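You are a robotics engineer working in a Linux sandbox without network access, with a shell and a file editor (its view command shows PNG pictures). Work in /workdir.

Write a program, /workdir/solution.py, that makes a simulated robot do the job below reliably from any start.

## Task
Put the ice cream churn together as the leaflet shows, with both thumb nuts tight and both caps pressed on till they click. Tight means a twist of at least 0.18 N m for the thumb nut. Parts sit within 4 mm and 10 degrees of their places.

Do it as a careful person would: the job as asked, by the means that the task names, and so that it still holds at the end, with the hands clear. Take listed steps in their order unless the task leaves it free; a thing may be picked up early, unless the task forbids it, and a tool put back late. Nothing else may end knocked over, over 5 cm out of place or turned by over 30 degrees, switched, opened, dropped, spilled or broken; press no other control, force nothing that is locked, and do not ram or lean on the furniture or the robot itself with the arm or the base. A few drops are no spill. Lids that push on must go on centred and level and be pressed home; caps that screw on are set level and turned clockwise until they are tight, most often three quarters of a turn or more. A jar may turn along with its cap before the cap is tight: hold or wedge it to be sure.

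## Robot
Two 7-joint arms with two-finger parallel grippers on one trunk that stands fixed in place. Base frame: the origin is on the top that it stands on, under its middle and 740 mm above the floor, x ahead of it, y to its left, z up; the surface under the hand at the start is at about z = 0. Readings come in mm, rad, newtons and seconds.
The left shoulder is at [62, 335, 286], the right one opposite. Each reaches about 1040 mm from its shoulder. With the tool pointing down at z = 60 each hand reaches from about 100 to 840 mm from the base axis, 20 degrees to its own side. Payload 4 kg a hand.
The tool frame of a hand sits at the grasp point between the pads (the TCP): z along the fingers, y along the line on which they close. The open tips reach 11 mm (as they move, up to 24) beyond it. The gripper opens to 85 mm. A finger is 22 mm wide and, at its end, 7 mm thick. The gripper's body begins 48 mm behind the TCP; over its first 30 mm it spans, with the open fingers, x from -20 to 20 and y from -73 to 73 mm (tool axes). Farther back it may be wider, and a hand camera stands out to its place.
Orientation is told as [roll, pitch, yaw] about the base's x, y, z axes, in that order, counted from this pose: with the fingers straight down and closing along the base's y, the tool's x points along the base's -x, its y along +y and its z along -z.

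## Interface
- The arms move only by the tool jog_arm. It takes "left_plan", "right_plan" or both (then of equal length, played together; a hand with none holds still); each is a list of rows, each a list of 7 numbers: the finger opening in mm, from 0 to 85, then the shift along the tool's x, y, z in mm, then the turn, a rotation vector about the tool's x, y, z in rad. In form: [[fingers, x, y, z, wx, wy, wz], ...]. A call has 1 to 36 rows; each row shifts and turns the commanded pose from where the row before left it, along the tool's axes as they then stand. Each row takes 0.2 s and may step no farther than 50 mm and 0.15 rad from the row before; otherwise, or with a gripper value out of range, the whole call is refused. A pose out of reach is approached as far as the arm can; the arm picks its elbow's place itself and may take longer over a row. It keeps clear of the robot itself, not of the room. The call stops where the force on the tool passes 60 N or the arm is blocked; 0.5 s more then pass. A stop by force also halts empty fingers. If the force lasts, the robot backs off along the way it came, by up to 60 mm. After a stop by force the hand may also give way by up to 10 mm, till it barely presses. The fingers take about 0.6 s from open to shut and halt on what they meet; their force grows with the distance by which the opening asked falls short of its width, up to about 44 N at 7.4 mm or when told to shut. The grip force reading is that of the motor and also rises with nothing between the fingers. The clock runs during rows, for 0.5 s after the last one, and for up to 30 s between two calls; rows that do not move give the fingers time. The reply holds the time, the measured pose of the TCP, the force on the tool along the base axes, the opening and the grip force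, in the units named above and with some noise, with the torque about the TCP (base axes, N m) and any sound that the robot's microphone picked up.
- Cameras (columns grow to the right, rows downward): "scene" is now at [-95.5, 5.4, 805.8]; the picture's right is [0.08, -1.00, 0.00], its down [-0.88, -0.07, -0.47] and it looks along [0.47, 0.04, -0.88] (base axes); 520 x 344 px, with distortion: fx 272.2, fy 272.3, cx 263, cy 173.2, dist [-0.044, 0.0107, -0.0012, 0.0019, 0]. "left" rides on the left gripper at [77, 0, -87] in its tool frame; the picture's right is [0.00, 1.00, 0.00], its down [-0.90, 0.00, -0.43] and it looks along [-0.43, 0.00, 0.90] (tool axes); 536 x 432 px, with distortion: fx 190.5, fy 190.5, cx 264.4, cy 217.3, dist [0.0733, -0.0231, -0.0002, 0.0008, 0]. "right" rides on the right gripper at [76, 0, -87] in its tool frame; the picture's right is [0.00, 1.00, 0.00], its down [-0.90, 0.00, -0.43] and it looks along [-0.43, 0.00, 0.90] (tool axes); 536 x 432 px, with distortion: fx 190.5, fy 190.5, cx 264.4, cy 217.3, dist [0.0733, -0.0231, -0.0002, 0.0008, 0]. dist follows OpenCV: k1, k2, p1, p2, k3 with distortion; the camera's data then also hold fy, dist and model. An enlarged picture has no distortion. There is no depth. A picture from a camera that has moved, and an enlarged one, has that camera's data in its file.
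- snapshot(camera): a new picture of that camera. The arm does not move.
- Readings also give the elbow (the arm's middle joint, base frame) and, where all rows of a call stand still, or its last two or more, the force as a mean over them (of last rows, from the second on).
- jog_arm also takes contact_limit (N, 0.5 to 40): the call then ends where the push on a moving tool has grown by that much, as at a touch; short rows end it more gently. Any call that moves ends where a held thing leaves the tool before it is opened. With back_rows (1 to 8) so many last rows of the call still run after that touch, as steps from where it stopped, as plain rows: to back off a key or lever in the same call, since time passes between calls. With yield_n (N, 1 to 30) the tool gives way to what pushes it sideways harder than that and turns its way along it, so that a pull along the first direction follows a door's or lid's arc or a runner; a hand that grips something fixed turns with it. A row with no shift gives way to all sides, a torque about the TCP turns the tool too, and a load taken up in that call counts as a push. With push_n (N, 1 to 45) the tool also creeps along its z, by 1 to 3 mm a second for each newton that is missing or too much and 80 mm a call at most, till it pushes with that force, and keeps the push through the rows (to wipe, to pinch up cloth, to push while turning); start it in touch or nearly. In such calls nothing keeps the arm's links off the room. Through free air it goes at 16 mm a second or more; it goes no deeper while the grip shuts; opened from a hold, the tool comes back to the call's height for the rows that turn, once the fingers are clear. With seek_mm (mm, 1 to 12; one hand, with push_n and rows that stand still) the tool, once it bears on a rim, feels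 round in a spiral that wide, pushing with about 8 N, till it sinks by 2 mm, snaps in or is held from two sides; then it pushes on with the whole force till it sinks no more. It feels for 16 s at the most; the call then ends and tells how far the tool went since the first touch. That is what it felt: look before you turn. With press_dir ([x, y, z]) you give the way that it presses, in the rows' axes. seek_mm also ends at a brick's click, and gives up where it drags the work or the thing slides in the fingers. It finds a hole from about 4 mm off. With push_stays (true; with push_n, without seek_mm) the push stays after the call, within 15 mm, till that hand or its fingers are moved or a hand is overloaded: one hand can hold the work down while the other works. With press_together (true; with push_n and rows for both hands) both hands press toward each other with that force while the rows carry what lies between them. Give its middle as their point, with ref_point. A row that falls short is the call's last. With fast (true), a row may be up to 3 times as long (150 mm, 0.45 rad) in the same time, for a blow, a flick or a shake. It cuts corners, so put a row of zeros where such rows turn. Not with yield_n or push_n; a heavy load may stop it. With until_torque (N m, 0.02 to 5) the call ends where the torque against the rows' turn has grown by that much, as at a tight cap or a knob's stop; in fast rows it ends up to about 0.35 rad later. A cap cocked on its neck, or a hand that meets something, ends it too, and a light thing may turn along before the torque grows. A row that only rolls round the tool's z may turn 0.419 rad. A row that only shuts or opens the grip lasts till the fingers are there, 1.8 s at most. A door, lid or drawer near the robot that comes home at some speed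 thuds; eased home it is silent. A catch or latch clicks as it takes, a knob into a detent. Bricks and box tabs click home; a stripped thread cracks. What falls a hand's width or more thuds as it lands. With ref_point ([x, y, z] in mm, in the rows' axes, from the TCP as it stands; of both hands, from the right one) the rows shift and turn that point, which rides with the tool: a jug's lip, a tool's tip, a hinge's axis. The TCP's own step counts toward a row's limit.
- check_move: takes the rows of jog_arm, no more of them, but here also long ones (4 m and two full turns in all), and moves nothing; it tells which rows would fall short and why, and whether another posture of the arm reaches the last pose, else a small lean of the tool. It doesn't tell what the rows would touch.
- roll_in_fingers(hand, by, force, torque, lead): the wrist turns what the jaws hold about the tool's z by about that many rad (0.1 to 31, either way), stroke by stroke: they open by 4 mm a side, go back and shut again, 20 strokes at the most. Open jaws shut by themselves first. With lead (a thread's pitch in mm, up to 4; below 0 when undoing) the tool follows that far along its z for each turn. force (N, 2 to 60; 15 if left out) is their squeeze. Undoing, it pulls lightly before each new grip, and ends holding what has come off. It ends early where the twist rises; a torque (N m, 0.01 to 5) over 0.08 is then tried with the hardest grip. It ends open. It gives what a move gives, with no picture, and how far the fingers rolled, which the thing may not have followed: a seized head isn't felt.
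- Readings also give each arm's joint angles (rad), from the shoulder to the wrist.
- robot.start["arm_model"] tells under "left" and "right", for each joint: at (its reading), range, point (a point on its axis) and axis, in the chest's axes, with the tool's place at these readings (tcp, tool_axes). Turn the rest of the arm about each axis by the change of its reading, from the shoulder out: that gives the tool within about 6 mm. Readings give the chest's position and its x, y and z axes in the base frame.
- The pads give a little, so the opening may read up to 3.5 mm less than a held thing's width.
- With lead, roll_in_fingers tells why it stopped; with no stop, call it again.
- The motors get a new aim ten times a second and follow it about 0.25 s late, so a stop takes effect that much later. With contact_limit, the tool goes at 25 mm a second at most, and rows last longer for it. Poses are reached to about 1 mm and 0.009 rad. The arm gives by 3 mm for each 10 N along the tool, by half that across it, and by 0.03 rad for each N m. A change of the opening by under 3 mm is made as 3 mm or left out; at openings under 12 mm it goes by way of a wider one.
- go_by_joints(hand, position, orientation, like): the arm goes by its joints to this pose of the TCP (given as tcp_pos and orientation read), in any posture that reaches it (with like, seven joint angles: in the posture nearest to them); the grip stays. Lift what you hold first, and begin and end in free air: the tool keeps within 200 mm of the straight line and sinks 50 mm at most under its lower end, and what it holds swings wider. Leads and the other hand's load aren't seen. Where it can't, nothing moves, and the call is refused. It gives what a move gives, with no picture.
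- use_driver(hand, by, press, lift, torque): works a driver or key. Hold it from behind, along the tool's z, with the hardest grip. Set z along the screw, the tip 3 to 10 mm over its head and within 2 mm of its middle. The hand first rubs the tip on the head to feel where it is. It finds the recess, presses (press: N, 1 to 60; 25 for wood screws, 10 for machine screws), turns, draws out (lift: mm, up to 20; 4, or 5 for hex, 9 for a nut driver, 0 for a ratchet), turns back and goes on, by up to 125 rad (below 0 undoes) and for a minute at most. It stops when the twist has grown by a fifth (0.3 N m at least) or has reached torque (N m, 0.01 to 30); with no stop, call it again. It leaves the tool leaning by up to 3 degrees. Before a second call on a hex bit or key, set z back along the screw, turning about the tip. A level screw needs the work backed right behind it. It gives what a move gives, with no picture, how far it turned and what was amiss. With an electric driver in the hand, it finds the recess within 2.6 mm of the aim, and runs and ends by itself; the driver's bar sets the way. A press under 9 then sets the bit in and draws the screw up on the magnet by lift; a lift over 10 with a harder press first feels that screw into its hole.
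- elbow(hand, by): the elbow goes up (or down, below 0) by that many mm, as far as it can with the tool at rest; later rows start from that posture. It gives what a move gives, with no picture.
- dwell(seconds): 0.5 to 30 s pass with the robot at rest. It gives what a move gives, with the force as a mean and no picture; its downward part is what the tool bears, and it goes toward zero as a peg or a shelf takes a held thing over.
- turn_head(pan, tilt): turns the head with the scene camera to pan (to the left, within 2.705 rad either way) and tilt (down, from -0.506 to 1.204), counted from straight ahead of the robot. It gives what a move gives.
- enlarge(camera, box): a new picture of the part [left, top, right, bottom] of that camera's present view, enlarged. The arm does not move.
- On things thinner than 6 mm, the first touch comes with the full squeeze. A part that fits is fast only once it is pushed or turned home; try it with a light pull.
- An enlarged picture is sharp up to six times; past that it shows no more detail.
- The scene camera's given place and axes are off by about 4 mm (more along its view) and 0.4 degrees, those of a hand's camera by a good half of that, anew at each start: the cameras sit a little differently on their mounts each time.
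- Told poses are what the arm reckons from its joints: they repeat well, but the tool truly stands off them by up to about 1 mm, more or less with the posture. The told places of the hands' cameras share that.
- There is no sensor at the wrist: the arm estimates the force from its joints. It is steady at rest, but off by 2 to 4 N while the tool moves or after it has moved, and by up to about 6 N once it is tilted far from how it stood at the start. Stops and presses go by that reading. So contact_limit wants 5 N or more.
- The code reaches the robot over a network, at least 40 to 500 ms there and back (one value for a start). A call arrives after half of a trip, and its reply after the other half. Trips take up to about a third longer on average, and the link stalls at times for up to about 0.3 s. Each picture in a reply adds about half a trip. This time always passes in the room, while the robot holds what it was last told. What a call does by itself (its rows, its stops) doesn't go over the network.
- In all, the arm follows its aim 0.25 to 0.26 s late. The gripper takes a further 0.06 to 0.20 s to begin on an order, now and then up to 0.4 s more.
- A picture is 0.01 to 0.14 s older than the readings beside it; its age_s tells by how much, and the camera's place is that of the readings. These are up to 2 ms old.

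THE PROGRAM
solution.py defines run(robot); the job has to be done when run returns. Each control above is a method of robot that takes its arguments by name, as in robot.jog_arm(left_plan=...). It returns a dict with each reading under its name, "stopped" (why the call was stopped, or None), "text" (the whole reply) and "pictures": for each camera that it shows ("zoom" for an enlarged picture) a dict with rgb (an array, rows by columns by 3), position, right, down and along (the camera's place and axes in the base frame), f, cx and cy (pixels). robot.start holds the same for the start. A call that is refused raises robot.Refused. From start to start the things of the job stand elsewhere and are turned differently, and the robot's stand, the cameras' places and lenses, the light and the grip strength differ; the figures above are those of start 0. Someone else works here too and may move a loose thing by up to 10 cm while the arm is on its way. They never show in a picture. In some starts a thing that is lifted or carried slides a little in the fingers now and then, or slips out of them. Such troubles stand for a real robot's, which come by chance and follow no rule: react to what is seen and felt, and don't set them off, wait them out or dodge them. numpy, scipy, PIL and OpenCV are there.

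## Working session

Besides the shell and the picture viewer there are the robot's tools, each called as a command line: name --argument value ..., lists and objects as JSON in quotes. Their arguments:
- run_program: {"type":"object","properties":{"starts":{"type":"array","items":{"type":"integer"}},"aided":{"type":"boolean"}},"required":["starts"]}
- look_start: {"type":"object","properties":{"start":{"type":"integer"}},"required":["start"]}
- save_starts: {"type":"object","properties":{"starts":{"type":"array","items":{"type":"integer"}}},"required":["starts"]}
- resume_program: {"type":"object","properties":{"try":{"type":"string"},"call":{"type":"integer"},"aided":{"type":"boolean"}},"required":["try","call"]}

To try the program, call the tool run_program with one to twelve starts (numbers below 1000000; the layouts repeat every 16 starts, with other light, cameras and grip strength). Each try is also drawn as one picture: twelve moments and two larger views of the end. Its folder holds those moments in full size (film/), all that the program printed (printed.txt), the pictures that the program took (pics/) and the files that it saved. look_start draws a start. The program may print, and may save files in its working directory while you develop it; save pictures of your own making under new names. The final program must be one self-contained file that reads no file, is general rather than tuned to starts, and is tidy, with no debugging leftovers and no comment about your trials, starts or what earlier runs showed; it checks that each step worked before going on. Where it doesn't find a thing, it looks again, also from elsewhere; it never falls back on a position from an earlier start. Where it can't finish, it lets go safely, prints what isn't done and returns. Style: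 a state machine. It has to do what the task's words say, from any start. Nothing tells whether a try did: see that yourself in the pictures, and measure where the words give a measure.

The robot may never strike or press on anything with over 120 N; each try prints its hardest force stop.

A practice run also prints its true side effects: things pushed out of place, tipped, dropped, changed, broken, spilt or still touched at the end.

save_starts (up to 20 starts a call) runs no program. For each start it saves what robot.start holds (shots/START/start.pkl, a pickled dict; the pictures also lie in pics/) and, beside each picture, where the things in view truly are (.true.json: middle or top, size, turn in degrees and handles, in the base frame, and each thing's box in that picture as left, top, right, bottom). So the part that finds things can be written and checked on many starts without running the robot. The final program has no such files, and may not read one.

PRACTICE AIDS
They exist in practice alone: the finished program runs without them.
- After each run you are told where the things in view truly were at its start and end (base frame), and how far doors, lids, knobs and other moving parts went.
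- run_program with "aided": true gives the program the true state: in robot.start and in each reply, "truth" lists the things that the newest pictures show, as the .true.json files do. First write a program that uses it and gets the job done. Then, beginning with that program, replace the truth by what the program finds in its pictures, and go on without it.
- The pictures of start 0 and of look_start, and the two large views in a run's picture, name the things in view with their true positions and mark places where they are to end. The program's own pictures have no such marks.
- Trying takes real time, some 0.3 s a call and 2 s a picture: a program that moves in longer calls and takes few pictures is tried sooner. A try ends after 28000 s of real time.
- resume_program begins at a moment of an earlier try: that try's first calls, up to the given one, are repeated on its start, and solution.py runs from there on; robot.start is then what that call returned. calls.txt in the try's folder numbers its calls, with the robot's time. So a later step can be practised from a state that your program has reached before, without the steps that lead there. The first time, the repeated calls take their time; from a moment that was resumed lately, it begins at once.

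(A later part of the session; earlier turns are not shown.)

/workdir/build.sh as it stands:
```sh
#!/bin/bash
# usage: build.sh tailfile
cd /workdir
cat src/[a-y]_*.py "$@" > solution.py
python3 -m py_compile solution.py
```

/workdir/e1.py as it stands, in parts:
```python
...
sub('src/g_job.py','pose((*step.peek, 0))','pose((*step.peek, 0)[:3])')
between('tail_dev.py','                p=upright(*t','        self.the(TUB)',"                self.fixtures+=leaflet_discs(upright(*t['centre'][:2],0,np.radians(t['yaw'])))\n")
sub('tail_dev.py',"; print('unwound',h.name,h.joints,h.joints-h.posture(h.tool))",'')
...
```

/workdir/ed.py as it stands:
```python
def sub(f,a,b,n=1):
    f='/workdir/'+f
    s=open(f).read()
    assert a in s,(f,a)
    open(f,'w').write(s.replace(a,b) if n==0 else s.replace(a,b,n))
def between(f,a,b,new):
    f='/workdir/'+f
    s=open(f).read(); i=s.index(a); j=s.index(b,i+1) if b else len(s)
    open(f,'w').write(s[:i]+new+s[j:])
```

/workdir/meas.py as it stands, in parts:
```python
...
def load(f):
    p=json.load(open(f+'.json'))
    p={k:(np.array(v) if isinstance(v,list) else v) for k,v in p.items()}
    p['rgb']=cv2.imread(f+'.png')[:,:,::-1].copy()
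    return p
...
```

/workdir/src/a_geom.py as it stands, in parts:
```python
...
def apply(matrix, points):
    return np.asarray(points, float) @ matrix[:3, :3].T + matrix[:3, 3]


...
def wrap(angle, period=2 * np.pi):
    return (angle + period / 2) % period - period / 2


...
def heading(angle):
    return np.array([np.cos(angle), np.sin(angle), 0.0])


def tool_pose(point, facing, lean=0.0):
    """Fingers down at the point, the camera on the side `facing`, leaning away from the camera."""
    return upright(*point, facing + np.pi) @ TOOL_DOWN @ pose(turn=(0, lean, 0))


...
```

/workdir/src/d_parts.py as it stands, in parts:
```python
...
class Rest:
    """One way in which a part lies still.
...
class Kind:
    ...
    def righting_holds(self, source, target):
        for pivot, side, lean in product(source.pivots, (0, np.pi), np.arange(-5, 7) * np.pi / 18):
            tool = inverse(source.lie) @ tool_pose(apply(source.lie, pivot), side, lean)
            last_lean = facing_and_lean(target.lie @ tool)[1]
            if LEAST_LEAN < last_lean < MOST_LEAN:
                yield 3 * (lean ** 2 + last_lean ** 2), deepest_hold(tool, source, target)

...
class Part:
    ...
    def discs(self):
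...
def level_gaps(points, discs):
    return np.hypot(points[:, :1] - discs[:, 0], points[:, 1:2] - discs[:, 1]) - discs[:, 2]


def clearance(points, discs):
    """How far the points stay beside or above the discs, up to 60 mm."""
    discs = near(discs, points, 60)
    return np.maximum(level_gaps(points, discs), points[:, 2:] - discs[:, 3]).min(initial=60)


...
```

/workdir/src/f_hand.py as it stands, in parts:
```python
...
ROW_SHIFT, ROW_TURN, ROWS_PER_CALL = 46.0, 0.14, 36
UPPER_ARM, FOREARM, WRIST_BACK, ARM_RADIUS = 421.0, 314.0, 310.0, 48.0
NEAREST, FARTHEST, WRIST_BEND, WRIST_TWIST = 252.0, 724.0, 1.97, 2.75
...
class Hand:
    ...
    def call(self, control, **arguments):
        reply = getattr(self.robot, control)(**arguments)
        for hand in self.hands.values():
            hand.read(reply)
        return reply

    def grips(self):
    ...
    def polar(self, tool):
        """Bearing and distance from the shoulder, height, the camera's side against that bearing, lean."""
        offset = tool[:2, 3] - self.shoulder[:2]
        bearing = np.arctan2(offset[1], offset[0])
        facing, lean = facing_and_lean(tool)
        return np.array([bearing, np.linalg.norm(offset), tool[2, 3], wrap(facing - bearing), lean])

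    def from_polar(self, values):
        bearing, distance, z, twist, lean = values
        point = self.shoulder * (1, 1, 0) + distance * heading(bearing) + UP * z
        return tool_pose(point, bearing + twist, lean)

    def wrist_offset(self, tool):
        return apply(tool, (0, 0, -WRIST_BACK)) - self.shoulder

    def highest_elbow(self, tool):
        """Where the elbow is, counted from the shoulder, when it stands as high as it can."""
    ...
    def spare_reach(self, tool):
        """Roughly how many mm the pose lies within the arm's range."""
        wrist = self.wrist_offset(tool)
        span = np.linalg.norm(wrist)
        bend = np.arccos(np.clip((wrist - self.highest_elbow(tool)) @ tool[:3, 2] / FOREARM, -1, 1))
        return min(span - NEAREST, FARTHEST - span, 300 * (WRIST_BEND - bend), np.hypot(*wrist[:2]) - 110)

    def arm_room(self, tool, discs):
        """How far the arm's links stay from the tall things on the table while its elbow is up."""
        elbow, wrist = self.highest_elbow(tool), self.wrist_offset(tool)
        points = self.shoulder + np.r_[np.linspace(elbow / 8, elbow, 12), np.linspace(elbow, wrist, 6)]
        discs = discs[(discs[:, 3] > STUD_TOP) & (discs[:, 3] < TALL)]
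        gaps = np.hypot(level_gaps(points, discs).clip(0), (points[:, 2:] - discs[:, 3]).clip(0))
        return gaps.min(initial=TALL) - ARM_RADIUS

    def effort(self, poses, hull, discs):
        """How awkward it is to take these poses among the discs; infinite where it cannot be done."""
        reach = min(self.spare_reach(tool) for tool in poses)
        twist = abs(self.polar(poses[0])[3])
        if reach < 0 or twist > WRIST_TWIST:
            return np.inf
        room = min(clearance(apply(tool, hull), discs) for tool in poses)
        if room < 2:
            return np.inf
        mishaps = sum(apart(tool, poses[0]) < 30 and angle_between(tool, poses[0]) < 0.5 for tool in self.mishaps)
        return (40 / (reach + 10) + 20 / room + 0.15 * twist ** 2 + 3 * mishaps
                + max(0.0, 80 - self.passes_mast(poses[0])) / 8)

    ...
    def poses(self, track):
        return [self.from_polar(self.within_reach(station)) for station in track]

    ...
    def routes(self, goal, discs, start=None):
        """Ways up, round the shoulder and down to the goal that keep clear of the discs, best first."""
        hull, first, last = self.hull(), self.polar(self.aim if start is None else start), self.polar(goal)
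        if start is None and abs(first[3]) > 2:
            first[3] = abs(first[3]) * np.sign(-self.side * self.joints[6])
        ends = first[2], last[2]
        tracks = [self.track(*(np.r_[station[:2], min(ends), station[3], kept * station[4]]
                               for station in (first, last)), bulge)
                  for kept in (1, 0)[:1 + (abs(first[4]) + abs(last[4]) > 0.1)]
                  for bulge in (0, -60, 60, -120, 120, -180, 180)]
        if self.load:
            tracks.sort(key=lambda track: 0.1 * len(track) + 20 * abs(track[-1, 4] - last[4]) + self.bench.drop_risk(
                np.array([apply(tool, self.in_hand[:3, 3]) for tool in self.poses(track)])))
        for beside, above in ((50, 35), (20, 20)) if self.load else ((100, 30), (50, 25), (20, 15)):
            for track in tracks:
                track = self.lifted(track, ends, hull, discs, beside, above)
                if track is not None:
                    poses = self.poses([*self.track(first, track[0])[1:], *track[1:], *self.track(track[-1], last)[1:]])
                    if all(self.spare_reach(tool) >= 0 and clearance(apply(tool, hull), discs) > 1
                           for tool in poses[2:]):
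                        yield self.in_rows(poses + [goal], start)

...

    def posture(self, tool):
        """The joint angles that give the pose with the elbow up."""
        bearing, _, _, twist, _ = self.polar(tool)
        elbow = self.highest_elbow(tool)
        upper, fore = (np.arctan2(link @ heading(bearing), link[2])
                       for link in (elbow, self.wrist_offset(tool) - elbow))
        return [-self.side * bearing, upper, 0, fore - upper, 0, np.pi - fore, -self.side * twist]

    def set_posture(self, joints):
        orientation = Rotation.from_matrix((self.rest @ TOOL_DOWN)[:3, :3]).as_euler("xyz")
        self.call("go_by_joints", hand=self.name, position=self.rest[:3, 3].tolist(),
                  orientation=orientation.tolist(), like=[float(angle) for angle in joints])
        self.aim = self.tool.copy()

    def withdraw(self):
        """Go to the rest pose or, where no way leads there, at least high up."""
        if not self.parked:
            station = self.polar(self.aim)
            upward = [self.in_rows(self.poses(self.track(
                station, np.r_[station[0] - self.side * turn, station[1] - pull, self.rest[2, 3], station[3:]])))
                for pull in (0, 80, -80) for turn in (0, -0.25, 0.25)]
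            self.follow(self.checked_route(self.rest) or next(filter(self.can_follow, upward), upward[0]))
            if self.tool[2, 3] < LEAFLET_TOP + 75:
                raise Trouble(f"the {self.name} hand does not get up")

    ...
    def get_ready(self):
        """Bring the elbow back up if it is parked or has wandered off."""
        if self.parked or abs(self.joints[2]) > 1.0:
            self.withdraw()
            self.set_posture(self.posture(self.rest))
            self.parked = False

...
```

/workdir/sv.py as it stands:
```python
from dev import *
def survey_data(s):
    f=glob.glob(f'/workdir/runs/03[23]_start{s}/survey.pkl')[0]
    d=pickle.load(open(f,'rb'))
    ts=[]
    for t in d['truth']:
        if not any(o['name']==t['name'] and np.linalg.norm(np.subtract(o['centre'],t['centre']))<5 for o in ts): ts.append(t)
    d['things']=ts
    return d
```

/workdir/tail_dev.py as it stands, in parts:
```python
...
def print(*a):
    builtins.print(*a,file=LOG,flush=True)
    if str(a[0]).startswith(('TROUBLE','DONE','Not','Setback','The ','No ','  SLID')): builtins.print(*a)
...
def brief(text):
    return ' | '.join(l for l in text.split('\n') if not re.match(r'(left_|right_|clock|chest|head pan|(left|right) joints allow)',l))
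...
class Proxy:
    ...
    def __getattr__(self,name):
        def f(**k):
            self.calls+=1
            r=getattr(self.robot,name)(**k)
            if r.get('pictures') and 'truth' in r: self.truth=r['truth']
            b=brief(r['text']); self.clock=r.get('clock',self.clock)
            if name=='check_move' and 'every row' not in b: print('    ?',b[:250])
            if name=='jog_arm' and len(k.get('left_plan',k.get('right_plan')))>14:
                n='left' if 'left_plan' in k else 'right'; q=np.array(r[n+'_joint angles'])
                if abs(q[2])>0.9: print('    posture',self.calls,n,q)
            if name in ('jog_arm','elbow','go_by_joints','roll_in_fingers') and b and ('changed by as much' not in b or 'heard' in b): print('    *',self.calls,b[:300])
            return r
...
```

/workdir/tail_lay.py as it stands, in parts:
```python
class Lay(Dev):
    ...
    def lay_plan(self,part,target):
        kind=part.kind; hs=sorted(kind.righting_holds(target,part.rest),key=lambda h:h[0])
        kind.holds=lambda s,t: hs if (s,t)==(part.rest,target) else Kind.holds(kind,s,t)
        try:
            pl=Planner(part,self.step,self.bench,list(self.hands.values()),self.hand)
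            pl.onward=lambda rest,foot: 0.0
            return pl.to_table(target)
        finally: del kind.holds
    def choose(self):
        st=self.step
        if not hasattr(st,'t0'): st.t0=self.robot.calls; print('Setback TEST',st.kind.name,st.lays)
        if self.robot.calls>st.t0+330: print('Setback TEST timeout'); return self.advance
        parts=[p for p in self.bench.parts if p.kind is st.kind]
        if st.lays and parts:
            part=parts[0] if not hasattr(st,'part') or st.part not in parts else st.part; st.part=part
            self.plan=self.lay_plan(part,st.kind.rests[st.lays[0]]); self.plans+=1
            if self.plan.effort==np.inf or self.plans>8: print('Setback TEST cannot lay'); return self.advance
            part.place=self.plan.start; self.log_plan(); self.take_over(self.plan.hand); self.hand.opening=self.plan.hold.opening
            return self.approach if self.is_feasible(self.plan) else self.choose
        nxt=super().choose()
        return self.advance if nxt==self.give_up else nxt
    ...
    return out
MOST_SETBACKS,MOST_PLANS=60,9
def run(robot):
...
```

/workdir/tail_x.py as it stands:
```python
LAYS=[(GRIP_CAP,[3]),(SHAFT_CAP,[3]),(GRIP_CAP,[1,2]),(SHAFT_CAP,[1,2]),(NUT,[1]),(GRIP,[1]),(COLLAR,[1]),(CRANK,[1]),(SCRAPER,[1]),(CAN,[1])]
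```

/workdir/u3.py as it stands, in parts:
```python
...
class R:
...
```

```bash
cd /workdir; python3 - <<'E'
from ed import *
between('src/f_hand.py','    def arm_room(','    def effort(','''    def room(self, tool, hull, discs):
        """How far the hand and, with the elbow up, the arm's links stay from the discs."""
        elbow, wrist = self.highest_elbow(tool), self.wrist_offset(tool)
        links = self.shoulder + np.r_[np.linspace(elbow / 8, elbow, 12), np.linspace(elbow, wrist, 6)]
        high = discs[(discs[:, 3] > STUD_TOP) & (discs[:, 3] < TALL)]
        gaps = np.hypot(level_gaps(links, high).clip(0), (links[:, 2:] - high[:, 3]).clip(0))
        return min(clearance(apply(tool, hull), discs), gaps.min(initial=TALL) - ARM_RADIUS)

''')
sub('src/f_hand.py','310.0, 48.0','310.0, 54.0')
sub('src/f_hand.py','room = min(clearance(apply(tool, hull), discs) for tool in poses)','room = min(self.room(tool, hull, discs) for tool in poses)')
sub('src/f_hand.py','''                    if all(self.spare_reach(tool) >= 0 and clearance(apply(tool, hull), discs) > 1
                           for tool in poses[2:]):''','''                    if all(self.spare_reach(tool) >= 0 and self.room(tool, hull, discs) > 1 for tool in poses[2:]):''')
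sub('tail_lay.py',"hs=sorted(kind.righting_holds(target,part.rest),key=lambda h:h[0])","hs=sorted(kind.righting_holds(Rest(part.rest.lie,part.rest.period,target.width,target.pivots),target),key=lambda h:h[0])")
sub('tail_dev.py',"b=brief(r['text']);","b=re.sub(r'( \\| )?hardest press of base, trunk or arm so far: \\d+ N','',brief(r['text']));")
sub('tail_dev.py',"            return r\n","            if 'leant' in b: print('TROUBLE',self.calls,b[:200])\n            return r\n")
E
OMP_NUM_THREADS=1 timeout 560 python3 sim.py 0 1 | sed 's/np.float64//' | cut -c1-150
```

```text
32/0 plans 13 worst ((9.9), 'scraper') rows 1733 cpu 5 []
33/0 plans 13 worst ((10.8), 'scraper') rows 1735 cpu 5 []
34/0 plans 13 worst ((10.8), 'scraper') rows 1756 cpu 5 []
35/0 plans 13 worst ((11.7), 'scraper') rows 1835 cpu 5 []
36/0 plans 13 worst ((9.1), 'scraper') rows 1974 cpu 6 []
37/0 plans 14 worst ((9.3), 'scraper') rows 1843 cpu 7 []
38/0 plans 17 worst ((11.3), 'thumb nut') rows 2344 cpu 10 []
39/0 plans 13 worst ((9.2), 'scraper') rows 1795 cpu 6 []
40/0 plans 14 worst ((11.9), 'scraper') rows 2255 cpu 9 []
41/0 plans 13 worst ((10.4), 'scraper') rows 1730 cpu 6 []
42/0 plans 14 worst ((16.0), 'scraper') rows 1808 cpu 7 []
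43/0 plans 13 worst ((9.3), 'scraper') rows 1696 cpu 5 []
44/0 plans 13 worst ((9.0), 'scraper') rows 1882 cpu 5 []
45/0 plans 13 worst ((11.1), 'thumb nut') rows 1772 cpu 5 []
46/0 plans 13 worst ((9.1), 'scraper') rows 1739 cpu 6 []
47/0 plans 13 worst ((8.9), 'scraper') rows 1855 cpu 6 []
```

```bash
cd /workdir; echo "LAYS=[(GRIP_CAP,[3]),(SHAFT_CAP,[3]),(GRIP,[1]),(GRIP_CAP,[1]),(SHAFT_CAP,[1]),(GRIP_CAP,[1,2]),(SHAFT_CAP,[1,2])]" > tail_x.py
sed -i 's/st.t0+330/st.t0+220/; s/^MOST_SETBACKS,MOST_PLANS=60,9/MOST_SETBACKS,MOST_PLANS=60,7/' tail_lay.py
./build.sh tail_dev.py tail_lay.py tail_x.py && python3 lint.py | cut -c1-100
```

```text
unknown attrs ['__dict__', 'records']
unused attrs []
unused globals ['run', 'true_place']
long lines [2215, 2217, 2227, 2228, 2230, 2234, 2237, 2240, 2257, 2262, 2275, 2291, 2306, 2316] line
```

run_program --starts '[33]' --aided true

```text
start 33: the program ran to its end; ended at 1336 s after 696 calls; force stops 0; side effects: none; picture: runs/046_start33/film.png
truly, at the start (base frame, mm): churn tub middle [359.0, 17.0, 81.0], turned -59.0 degrees; cream can middle [151.0, -57.0, 53.0], turned -47.0 degrees; dasher shaft middle [81.0, -152.0, 83.0], turned 45.0 degrees; can lid middle [285.0, -215.0, 13.0], turned 150.0 degrees; wooden scraper middle [198.0, -269.0, 51.0], turned 45.0 degrees; wooden scraper middle [156.0, -226.0, 51.0], turned 45.0 degrees; bridge bar middle [539.0, 269.0, 5.0], turned 114.0 degrees; bearing collar middle [695.0, 220.0, 4.0], turned -133.0 degrees; crank arm middle [192.0, 222.0, 37.0], turned 162.0 degrees; crank grip middle [658.0, 116.0, 25.0], turned -177.0 degrees; thumb nut middle [288.0, 204.0, 8.0], turned 49.0 degrees; thumb nut middle [625.0, 324.0, 8.0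], turned -27.0 degrees; shaft cap middle [682.0, 284.0, 9.0], turned 6.0 degrees; grip cap middle [488.0, 168.0, 8.0], turned 49.0 degrees; leaflet middle [390.0, 488.0, 133.0], turned 48.0 degrees
truly, at the end (base frame, mm): churn tub middle [359.0, 17.0, 81.0], turned -59.0 degrees; cream can middle [151.0, -57.0, 53.0], turned -47.0 degrees; dasher shaft middle [81.0, -152.0, 83.0], turned 45.0 degrees; can lid middle [285.0, -215.0, 13.0], turned 150.0 degrees; wooden scraper middle [198.0, -269.0, 51.0], turned 45.0 degrees; wooden scraper middle [156.0, -226.0, 51.0], turned 45.0 degrees; bridge bar middle [539.0, 269.0, 5.0], turned 114.0 degrees; bearing collar middle [695.0, 220.0, 4.0], turned -133.0 degrees; crank arm middle [192.0, 222.0, 37.0], turned 162.0 degrees; crank grip middle [601.0, 74.0, 25.0], turned 145.0 degrees; thumb nut middle [288.0, 204.0, 8.0], turned 49.0 degrees; thumb nut middle [625.0, 324.0, 8.0], turned -27.0 degrees; shaft cap middle [461.0, 175.0, 11.0], turned 130.0 degrees; grip cap middle [598.0, 426.0, 8.0], turned 107.0 degrees; leaflet middle [390.0, 488.0, 133.0], turned 48.0 degrees
Setback TEST grip cap [3]
Setback: the grip cap is no longer where it was.
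  SLID grip cap 0 0.61 0.76 [0.3  0.23 0.49]
DONE righted grip cap | true-mine [  1.3   0.4 -29.7] yaw 56.0 tilt 0 z [0.0, 16.0] call 201
Setback TEST shaft cap [3]
DONE righted shaft cap | true-mine [  0.5  -0.2 -29.5] yaw 19.0 tilt 0 z [0.0, 18.0] call 285
Setback TEST crank grip [1]
DONE righted crank grip | true-mine [ -0.2   0.2 -30.3] yaw 175.0 tilt 1 z [0.0, 50.0] call 358
Setback TEST grip cap [1]
Setback: the grip cap slipped out of the left hand.
DONE righted grip cap | true-mine [  0.4   0.4 -30.4] yaw 50.0 tilt 0 z [0.0, 16.0] call 453
Setback TEST shaft cap [1]
DONE righted shaft cap | true-mine [  0.3  -0.3 -29.8] yaw 19.0 tilt 0 z [0.0, 18.0] call 533
Setback TEST grip cap [1, 2]
Setback: it found no way there; nothing moved.
Setback: it found no way there; nothing moved.
Setback: it found no way there; nothing moved.
No hand can take the grip cap.
Setback TEST shaft cap [1, 2]
Setback: it found no way there; nothing moved.
Setback TEST cannot lay
The churn is put together.
```

```bash
cd /workdir; L=runs/046_start33/log.txt; grep "^found\|TEST\|slipped" $L | sed 's/  */ /g' | cut -c1-130 | tail -32;  a=$(grep -n "TEST grip cap \[1, 2\]" $L | cut -d: -f1); sed -n "$a,\$p" $L | grep -v "^found\|locate" | sed 's/array//g; s/  */ /g; s/row [0-9, ]*(row/(row/' | cut -c1-200
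```

```text
Setback TEST grip cap [3]
found grip cap rest 0 [418.1 192.7 0. ] 76 | true-mine [0.9 0.3 0. ] yaw 49.0 tilt 0 z [0.0, 16.0] call 125
found grip cap rest 0 [419. 192.8 0. ] -119 | true-mine [-0. 0.2 0. ] yaw 49.0 tilt 0 z [0.0, 16.0] call 137
found grip cap rest 1 [327.5 150.9 8. ] 37 | true-mine [ 0.1 1.2 -0. ] yaw 127.0 tilt 90 z [0.0, 16.0] call 162
found grip cap rest 1 [326. 150.7 8. ] 37 | true-mine [ 1.6 1.5 -0. ] yaw 127.0 tilt 90 z [0.0, 16.0] call 167
found grip cap rest 0 [408. 196.6 0. ] 30 | true-mine [0. 0.4 0. ] yaw 56.0 tilt 0 z [0.0, 16.0] call 191
Setback TEST shaft cap [3]
found shaft cap rest 1 [808.3 263.3 11. ] 145 | true-mine [-0.9 1.5 -0. ] yaw -125.0 tilt 90 z [-3.0, 25.0] call 242
found shaft cap rest 1 [808.1 263.8 11. ] 145 | true-mine [-0.7 1.1 0. ] yaw -125.0 tilt 90 z [-3.0, 25.0] call 249
found shaft cap rest 0 [741.7 319.4 0. ] 0 | true-mine [ 0.3 -0.4 0. ] yaw 19.0 tilt 0 z [0.0, 18.0] call 272
Setback TEST crank grip [1]
found crank grip rest 1 [670.5 110.7 14. ] 143 | true-mine [ 0.5 0.4 -0. ] yaw -127.0 tilt 93 z [-6.0, 34.0] call 324
Setback TEST grip cap [1]
found grip cap rest 1 [603.1 434.5 8. ] -110 | true-mine [-0.4 1. -0. ] yaw 163.0 tilt 90 z [-3.0, 19.0] call 393
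found grip cap rest 1 [602. 435.8 8. ] -108 | true-mine [ 0.5 -0.2 -0. ] yaw 163.0 tilt 90 z [-3.0, 19.0] call 398
found grip cap rest 0 [600. 429.2 0. ] 15 | true-mine [ 0. -0.2 0. ] yaw 57.0 tilt 0 z [0.0, 16.0] call 421
Setback: the grip cap slipped out of the left hand.
found grip cap rest 0 [606.8 434.8 0. ] 0 | true-mine [-0.8 1.2 0. ] yaw 50.0 tilt 0 z [0.0, 16.0] call 440
found grip cap rest 0 [605.5 435.5 0. ] 0 | true-mine [0.5 0.5 0. ] yaw 50.0 tilt 0 z [0.0, 16.0] call 445
Setback TEST shaft cap [1]
found shaft cap rest 1 [452.5 172.8 11. ] 36 | true-mine [-0.8 1. 0. ] yaw 126.0 tilt 90 z [-4.0, 26.0] call 491
found shaft cap rest 1 [450.8 173.8 11. ] 36 | true-mine [ 0.9 -0.1 -0. ] yaw 126.0 tilt 90 z [-4.0, 26.0] call 496
found shaft cap rest 0 [458.6 179.2 0. ] 15 | true-mine [ 0.4 -0.2 0. ] yaw 19.0 tilt 0 z [0.0, 18.0] call 524
Setback TEST grip cap [1, 2]
found grip cap rest 1 [601.2 432.5 8. ] -108 | true-mine [0.3 1.1 0. ] yaw 162.0 tilt 90 z [-1.0, 18.0] call 568
found grip cap rest 0 [652.8 480. 0. ] -94 | true-mine [-0.8 1. 0. ] yaw 72.0 tilt 180 z [0.0, 16.0] call 593
found grip cap rest 2 [652. 480.9 15.5] 11 | true-mine [0. 0.1 0.5] yaw 72.0 tilt 180 z [0.0, 16.0] call 598
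found grip cap rest 2 [652.6 480.6 15.5] -124 | true-mine [-0.6 0.4 0.5] yaw 72.0 tilt 180 z [0.0, 16.0] call 605
found grip cap rest 3 [596.9 434.6 10.2] -102 | true-mine [-0.4 -0.2 0.3] yaw 44.0 tilt 107 z [-4.0, 19.0] call 627
found grip cap rest 3 [597. 434.7 10.2] -102 | true-mine [-0.5 -0.2 0.3] yaw 44.0 tilt 107 z [-4.0, 19.0] call 632
Setback TEST shaft cap [1, 2]
Setback TEST cannot lay
Setback TEST grip cap [1, 2]
PLAN grip cap left effort 6.7 rest 0 polar [ 0.15 546.32 26.55 -1.98 -0.7 ] spot (1, ([601.48, 434.4 ]), ([ 0.14, 542.45, 20.02, 1.12, 0.87])) call 541 t 1005.5
gap 15.6 force [-0.4 -0.6 0.9] tool [ 0.16 -0.05 -0.03]
[71] held grip cap 0.32 at [601.7 428. -0.1] 75.0 moved [ 0.9 -0.2 -0. ] [0.1 0.1 0. ] | true-mine [-0.7 -0.9 0.1] yaw 65.0 tilt 0 z [0.0, 16.0]
[72] held grip cap 0.53 at [601.4 435.1 46.1] -8.2 moved [ 2.7 -0. -0.6] [ 0. -0.1 0. ] | true-mine [ 0. -0.5 3.9] yaw 160.0 tilt 90 z [40.0, 59.0]
PLAN grip cap left effort 7.2 rest 1 polar [ 0.19 554.88 27.66 1.07 -0.52] spot (2, ([651.87, 480.3 ]), ([ 0.22, 600.1 , 17.38, 0.83, 1.05])) call 564 t 1053.8
gap 15.6 force [1. 0.1 2.3] tool [-0.33 -0.11 -0.93]
[75] held grip cap 0.31 at [600.3 432.4 8. ] 104.5 moved [ 0. -0.3 -0.1] [-0. -0.1 0. ] | true-mine [0.2 1.2 0.1] yaw 162.0 tilt 90 z [-2.0, 18.0]
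 posture 580 left [ 0.83 1.31 1.03 1.83 0.5 0.15 -2.02]
[76] held grip cap 0.46 at [652.1 480.2 55.6] 59.9 moved [-0.1 -0.1 -0.4] [0. 0.4 0. ] | true-mine [-0.1 -0.3 0.4] yaw 73.0 tilt 179 z [40.0, 56.0]
PLAN grip cap left effort 1.4 rest 0 polar [ 0.24 614.42 24.87 -0.05 0. ] spot None call 594 t 1122.8
PLAN grip cap left effort 12.1 rest 2 polar [ 0.23 602.9 22.41 0.75 1.05] spot (1, ([601.48, 434.4 ]), ([ 0.19, 557.94, 22.42, 1.06, -0.52])) call 599 t 1127.0
 posture 602 left [ 1.03 1.33 1.1 1.97 0.01 0.1 -1.58]
gap 15.6 force [-1.6 -0.8 1.5] tool [ 0.15 -0.24 -0.4 ]
[80] held grip cap 0.42 at [652.1 480.6 15.5] 56.0 moved [ 0. -0.4 0. ] [ 0. -0.4 0. ] | true-mine [-0.1 0.3 0.5] yaw 72.0 tilt 180 z [0.0, 16.0]
[81] held grip cap 0.42 at [600.8 433. 48. ] 172.4 moved [ 0.1 -0. 0.2] [ 0. -0.3 0. ] | true-mine [ 0.6 0.7 -0. ] yaw 162.0 tilt 90 z [38.0, 58.0]
PLAN grip cap left effort 7.9 rest 1 polar [ 0.15 544.61 25.06 1.11 0.87] spot (0, ([599.08, 427.03]), ([ 0.14, 548.31, 21.66, -1.71, -0.7 ])) call 623 t 1183.2
PLAN grip cap left effort 9.9 rest 3 polar [ 0.14 540.83 22.55 1.22 1.04] spot (0, ([599.08, 427.03]), ([ 0.14, 547.98, 20.37, -1.71, -0.83])) call 628 t 1190.3
gap 15.6 force [-0.7 -0.1 1.7] tool [-0.33 -0.21 0.57]
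[85] held grip cap 0.3 at [596. 434.3 10. ] 77.8 moved [-0. -0.4 0.1] [ 0.1 -0.1 -0. ] | true-mine [0.5 0.1 0.4] yaw 46.0 tilt 107 z [-4.0, 19.0]
 posture 643 left [ 0.45 1.14 0.92 1.19 2.72 -1.31 -1.85]
 * 645 left hand out of reach, approached as far as the arm can: row 1
[86] held grip cap 0.34 at [599.2 428.3 39.4] 90.1 moved [ 1.1 -0.1 -0.2] [ 0. -0.5 -0. ] | true-mine [-0.3 -1.3 0.6] yaw 100.0 tilt 1 z [39.0, 56.0]
 posture 649 left [ 0.82 1.39 1.16 1.45 2.72 -0.93 -1.49]
PLAN grip cap left effort 1.2 rest 0 polar [ 0.17 550.98 24.87 0.09 0. ] spot None call 651 t 1240.6
 posture 653 left [-0.05 0.58 1.35 1.1 2.59 -1.9 -2.52]
Setback: it found no way there; nothing moved.
PLAN grip cap left effort 1.2 rest 0 polar [ 0.17 550.98 24.87 0.09 0. ] spot None call 656 t 1251.3
Setback: it found no way there; nothing moved.
PLAN grip cap left effort 1.2 rest 0 polar [ 0.17 550.98 24.87 0.09 0. ] spot None call 660 t 1255.1
Setback: it found no way there; nothing moved.
No hand can take the grip cap.
Setback TEST shaft cap [1, 2]
PLAN shaft cap left effort 6.5 rest 0 polar [ -0.34 427.73 24.77 -1.23 0.87] spot (1, ([451.72, 173.75]), ([ -0.34, 440.36, 22.25, 0.96, -0.7 ])) call 664 t 1258.9
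Setback: it found no way there; nothing moved.
PLAN shaft cap left effort 6.5 rest 0 polar [ -0.34 427.73 24.77 -1.23 0.87] spot (1, ([451.72, 173.75]), ([ -0.34, 440.36, 22.25, 0.96, -0.7 ])) call 668 t 1263.5
gap 22.0 force [-0.3 0.4 0.3] tool [ 0.13 0.45 -0.14]
[89] held shaft cap 0.64 at [460.3 178.6 -0. ] -90.0 moved [0.3 0.3 0. ] [-0. -0.3 0. ] | true-mine [-0.3 0.4 0. ] yaw 25.0 tilt 0 z [0.0, 18.0]
[90] held shaft cap 0.63 at [451.4 174.3 51. ] -133.1 moved [ 0.1 0. -0.4] [ 0. 0.2 -0. ] | true-mine [ 0.3 0.4 -0. ] yaw 126.0 tilt 90 z [36.0, 65.0]
Setback TEST cannot lay
The churn is put together.
```

```bash
cd /workdir; sed -n '650,657p' runs/046_start33/calls.txt; cat > tail_x.py <<'E'
def run(robot):
    import pickle
    start0=pickle.load(open('/workdir/shots/33/start.pkl','rb')) if False else None
    r=robot.start
    builtins.print({k:r[k] for k in r if k.startswith('left_') and 'force' not in k})
    sh=np.array([62,335,286.]); side=1
    def P(b,d,z,tw,lean): return tool_pose(sh*(1,1,0)+d*heading(b)+UP*z,b+tw,lean)
    def post(tool,b):
        wrist=apply(tool,(0,0,-WRIST_BACK))-sh; span=np.linalg.norm(wrist)
        along=(span**2+UPPER_ARM**2-FOREARM**2)/(2*span); up=UP-wrist*wrist[2]/span**2; up/=np.linalg.norm(up)
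        el=wrist*along/span+up*np.sqrt(UPPER_ARM**2-along**2)
        u,f,t=(np.arctan2(l@heading(b),l[2]) for l in (el,wrist-el,tool[:3,2]))
        return [-b,u,0,f-u,0,wrap(t-f),0]
    def go(tool,like,name):
        o=Rotation.from_matrix((tool@TOOL_DOWN)[:3,:3]).as_euler('xyz')
        try:
            r=robot.go_by_joints(hand='left',position=tool[:3,3].tolist(),orientation=o.tolist(),like=[float(x) for x in like])
            builtins.print(name,'ok',np.round(like,2),r['left_joint angles'],r['clock'],brief(r['text'])[:150]); return True
        except robot.Refused as e: builtins.print(name,'refused',e); return False
    rest=P(.75,440,410,0,0)
    for lean,d in ((1.0,680),(0.8,620),(1.2,720)):
        t=P(.75,d,410,0,lean)
        if go(t,post(t,.75),f'lean {lean}'): break
    for k in range(6):
        if go(rest,post(rest,.75),'rest'): break
E
./build.sh tail_dev.py tail_x.py && echo built
```

```text
650 1238.1 s jog_arm
651 1240.6 s jog_arm
652 1240.9 s check_move
653 1248.7 s jog_arm
654 1250.2 s jog_arm
655 1251.3 s jog_arm
656 1251.5 s check_move
657 1254.0 s jog_arm
built
```

resume_program --try "046_start33" --call 654 --aided true

```text
start 33: the program ran to its end; ended at 1265 s after 2 calls; force stops 0; side effects: none; picture: runs/047_start33/film.png
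truly, at the start (base frame, mm): churn tub middle [359.0, 17.0, 81.0], turned -59.0 degrees; cream can middle [151.0, -57.0, 53.0], turned -47.0 degrees; dasher shaft middle [81.0, -152.0, 83.0], turned 45.0 degrees; can lid middle [285.0, -215.0, 13.0], turned 150.0 degrees; wooden scraper middle [198.0, -269.0, 51.0], turned 45.0 degrees; wooden scraper middle [156.0, -226.0, 51.0], turned 45.0 degrees; bridge bar middle [539.0, 269.0, 5.0], turned 114.0 degrees; bearing collar middle [695.0, 220.0, 4.0], turned -133.0 degrees; crank arm middle [192.0, 222.0, 37.0], turned 162.0 degrees; crank grip middle [658.0, 116.0, 25.0], turned -177.0 degrees; thumb nut middle [288.0, 204.0, 8.0], turned 49.0 degrees; thumb nut middle [625.0, 324.0, 8.0], turned -27.0 degrees; shaft cap middle [682.0, 284.0, 9.0], turned 6.0 degrees; grip cap middle [488.0, 168.0, 8.0], turned 49.0 degrees; leaflet middle [390.0, 488.0, 133.0], turned 48.0 degrees
truly, at the end (base frame, mm): churn tub middle [359.0, 17.0, 81.0], turned -59.0 degrees; cream can middle [151.0, -57.0, 53.0], turned -47.0 degrees; dasher shaft middle [81.0, -152.0, 83.0], turned 45.0 degrees; can lid middle [285.0, -215.0, 13.0], turned 150.0 degrees; wooden scraper middle [198.0, -269.0, 51.0], turned 45.0 degrees; wooden scraper middle [156.0, -226.0, 51.0], turned 45.0 degrees; bridge bar middle [539.0, 269.0, 5.0], turned 114.0 degrees; bearing collar middle [695.0, 220.0, 4.0], turned -133.0 degrees; crank arm middle [192.0, 222.0, 37.0], turned 162.0 degrees; crank grip middle [601.0, 74.0, 25.0], turned 145.0 degrees; thumb nut middle [288.0, 204.0, 8.0], turned 49.0 degrees; thumb nut middle [625.0, 324.0, 8.0], turned -27.0 degrees; shaft cap middle [460.0, 179.0, 9.0], turned 25.0 degrees; grip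 cap middle [598.0, 426.0, 8.0], turned 107.0 degrees; leaflet middle [390.0, 488.0, 133.0], turned 48.0 degrees
{'left_tcp_pos': [376.1, 632.4, 409.7], 'left_orientation': [0.0, 0.002, -2.389], 'left_wrist_torque': [0.16, -0.36, 0.09], 'left_finger_gap': 26.4, 'left_joint angles': [-0.007, 0.538, 1.438, 1.199, 2.59, -1.822, -2.623], 'left_elbow': [280.8, 342.2, 644.1]}
lean 1.0 ok [-0.75  0.3   0.    1.63  0.    0.21  0.  ] [-0.768, 0.312, -0.016, 1.613, 0.007, 0.215, -0.002] 1259.7 
rest ok [-0.75  0.31  0.    1.16  0.    1.68  0.  ] [-0.757, 0.318, 0.002, 1.145, 0.0, 1.676, 0.01] 1264.8
```

```bash
cd /workdir; python3 - <<'E'
from ed import *
between('src/f_hand.py','    def posture(self, tool):','    def withdraw(','''    def posture(self, tool):
        """The joint angles that give the pose with the elbow up."""
        bearing, _, _, twist, lean = self.polar(tool)
        elbow = self.highest_elbow(tool)
        upper, fore = (np.arctan2(link @ heading(bearing), link[2])
                       for link in (elbow, self.wrist_offset(tool) - elbow))
        return [-self.side * bearing, upper, 0, fore - upper, 0, np.pi - fore - lean, -self.side * twist]

    def go_by_joints(self, tool, joints):
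        orientation = Rotation.from_matrix((tool @ TOOL_DOWN)[:3, :3]).as_euler("xyz")
        self.call("go_by_joints", hand=self.name, position=tool[:3, 3].tolist(),
                  orientation=orientation.tolist(), like=[float(angle) for angle in joints])
        self.aim = self.tool.copy()

    def set_posture(self, joints):
        """Take the rest pose with these joint angles. A wrist that has flipped over is stretched out first."""
        if self.joints[5] < 0:
            stretched = self.from_polar((0.5 * self.side, 680, self.rest[2, 3], 0, 1.0))
            self.go_by_joints(stretched, self.posture(stretched))
        self.go_by_joints(self.rest, joints)

''')
sub('src/f_hand.py','if self.parked or abs(self.joints[2]) > 1.0:','if self.parked or abs(self.joints[2]) > 1.0 or self.joints[5] < 0:')
sub('src/f_hand.py','"""Bring the elbow back up if it is parked or has wandered off."""','"""Take the working posture if the arm is parked or has wandered off."""')
E
./build.sh tail_dev.py && python3 lint.py | cut -c1-100; python3 - <<'E'
import pickle,numpy as np
for s in range(32,48):
    r=pickle.load(open(f'/workdir/shots/{s}/start.pkl','rb')); print(s,r['left_joint angles'][5],r['right_joint angles'][5],end=' | ')
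E
```

```text
unknown attrs ['records']
unused attrs []
unused globals ['run', 'true_place']
long lines [2222, 2224, 2234, 2235, 2237, 2241, 2244, 2247, 2264, 2269] lines 2277
Traceback (most recent call last):
  File "<stdin>", line 3, in <module>
FileNotFoundError: [Errno 2] No such file or directory: '/workdir/shots/32/start.pkl'
```

```bash
cd /workdir; python3 - <<'E'
from u3 import *
for s in range(32,48):
    r=R(survey_data(s)).start; print(s,r['left_joint angles'][5],r['right_joint angles'][5],end=' | ')
E
df -h /workdir | tail -1
```

```text
32 1.674 1.532 | 33 1.36 1.513 | 34 1.653 1.435 | 35 1.52 1.564 | 36 1.506 1.47 | 37 1.518 1.438 | 38 1.494 1.41 | 39 1.663 1.496 | 40 1.827 1.442 | 41 1.456 1.339 | 42 1.803 1.358 | 43 1.623 1.447 | 44 1.538 1.367 | 45 1.452 1.405 | 46 1.391 1.393 | 47 1.721 1.271 | /dev/vda        252G  3.3G   78G   4% /
```

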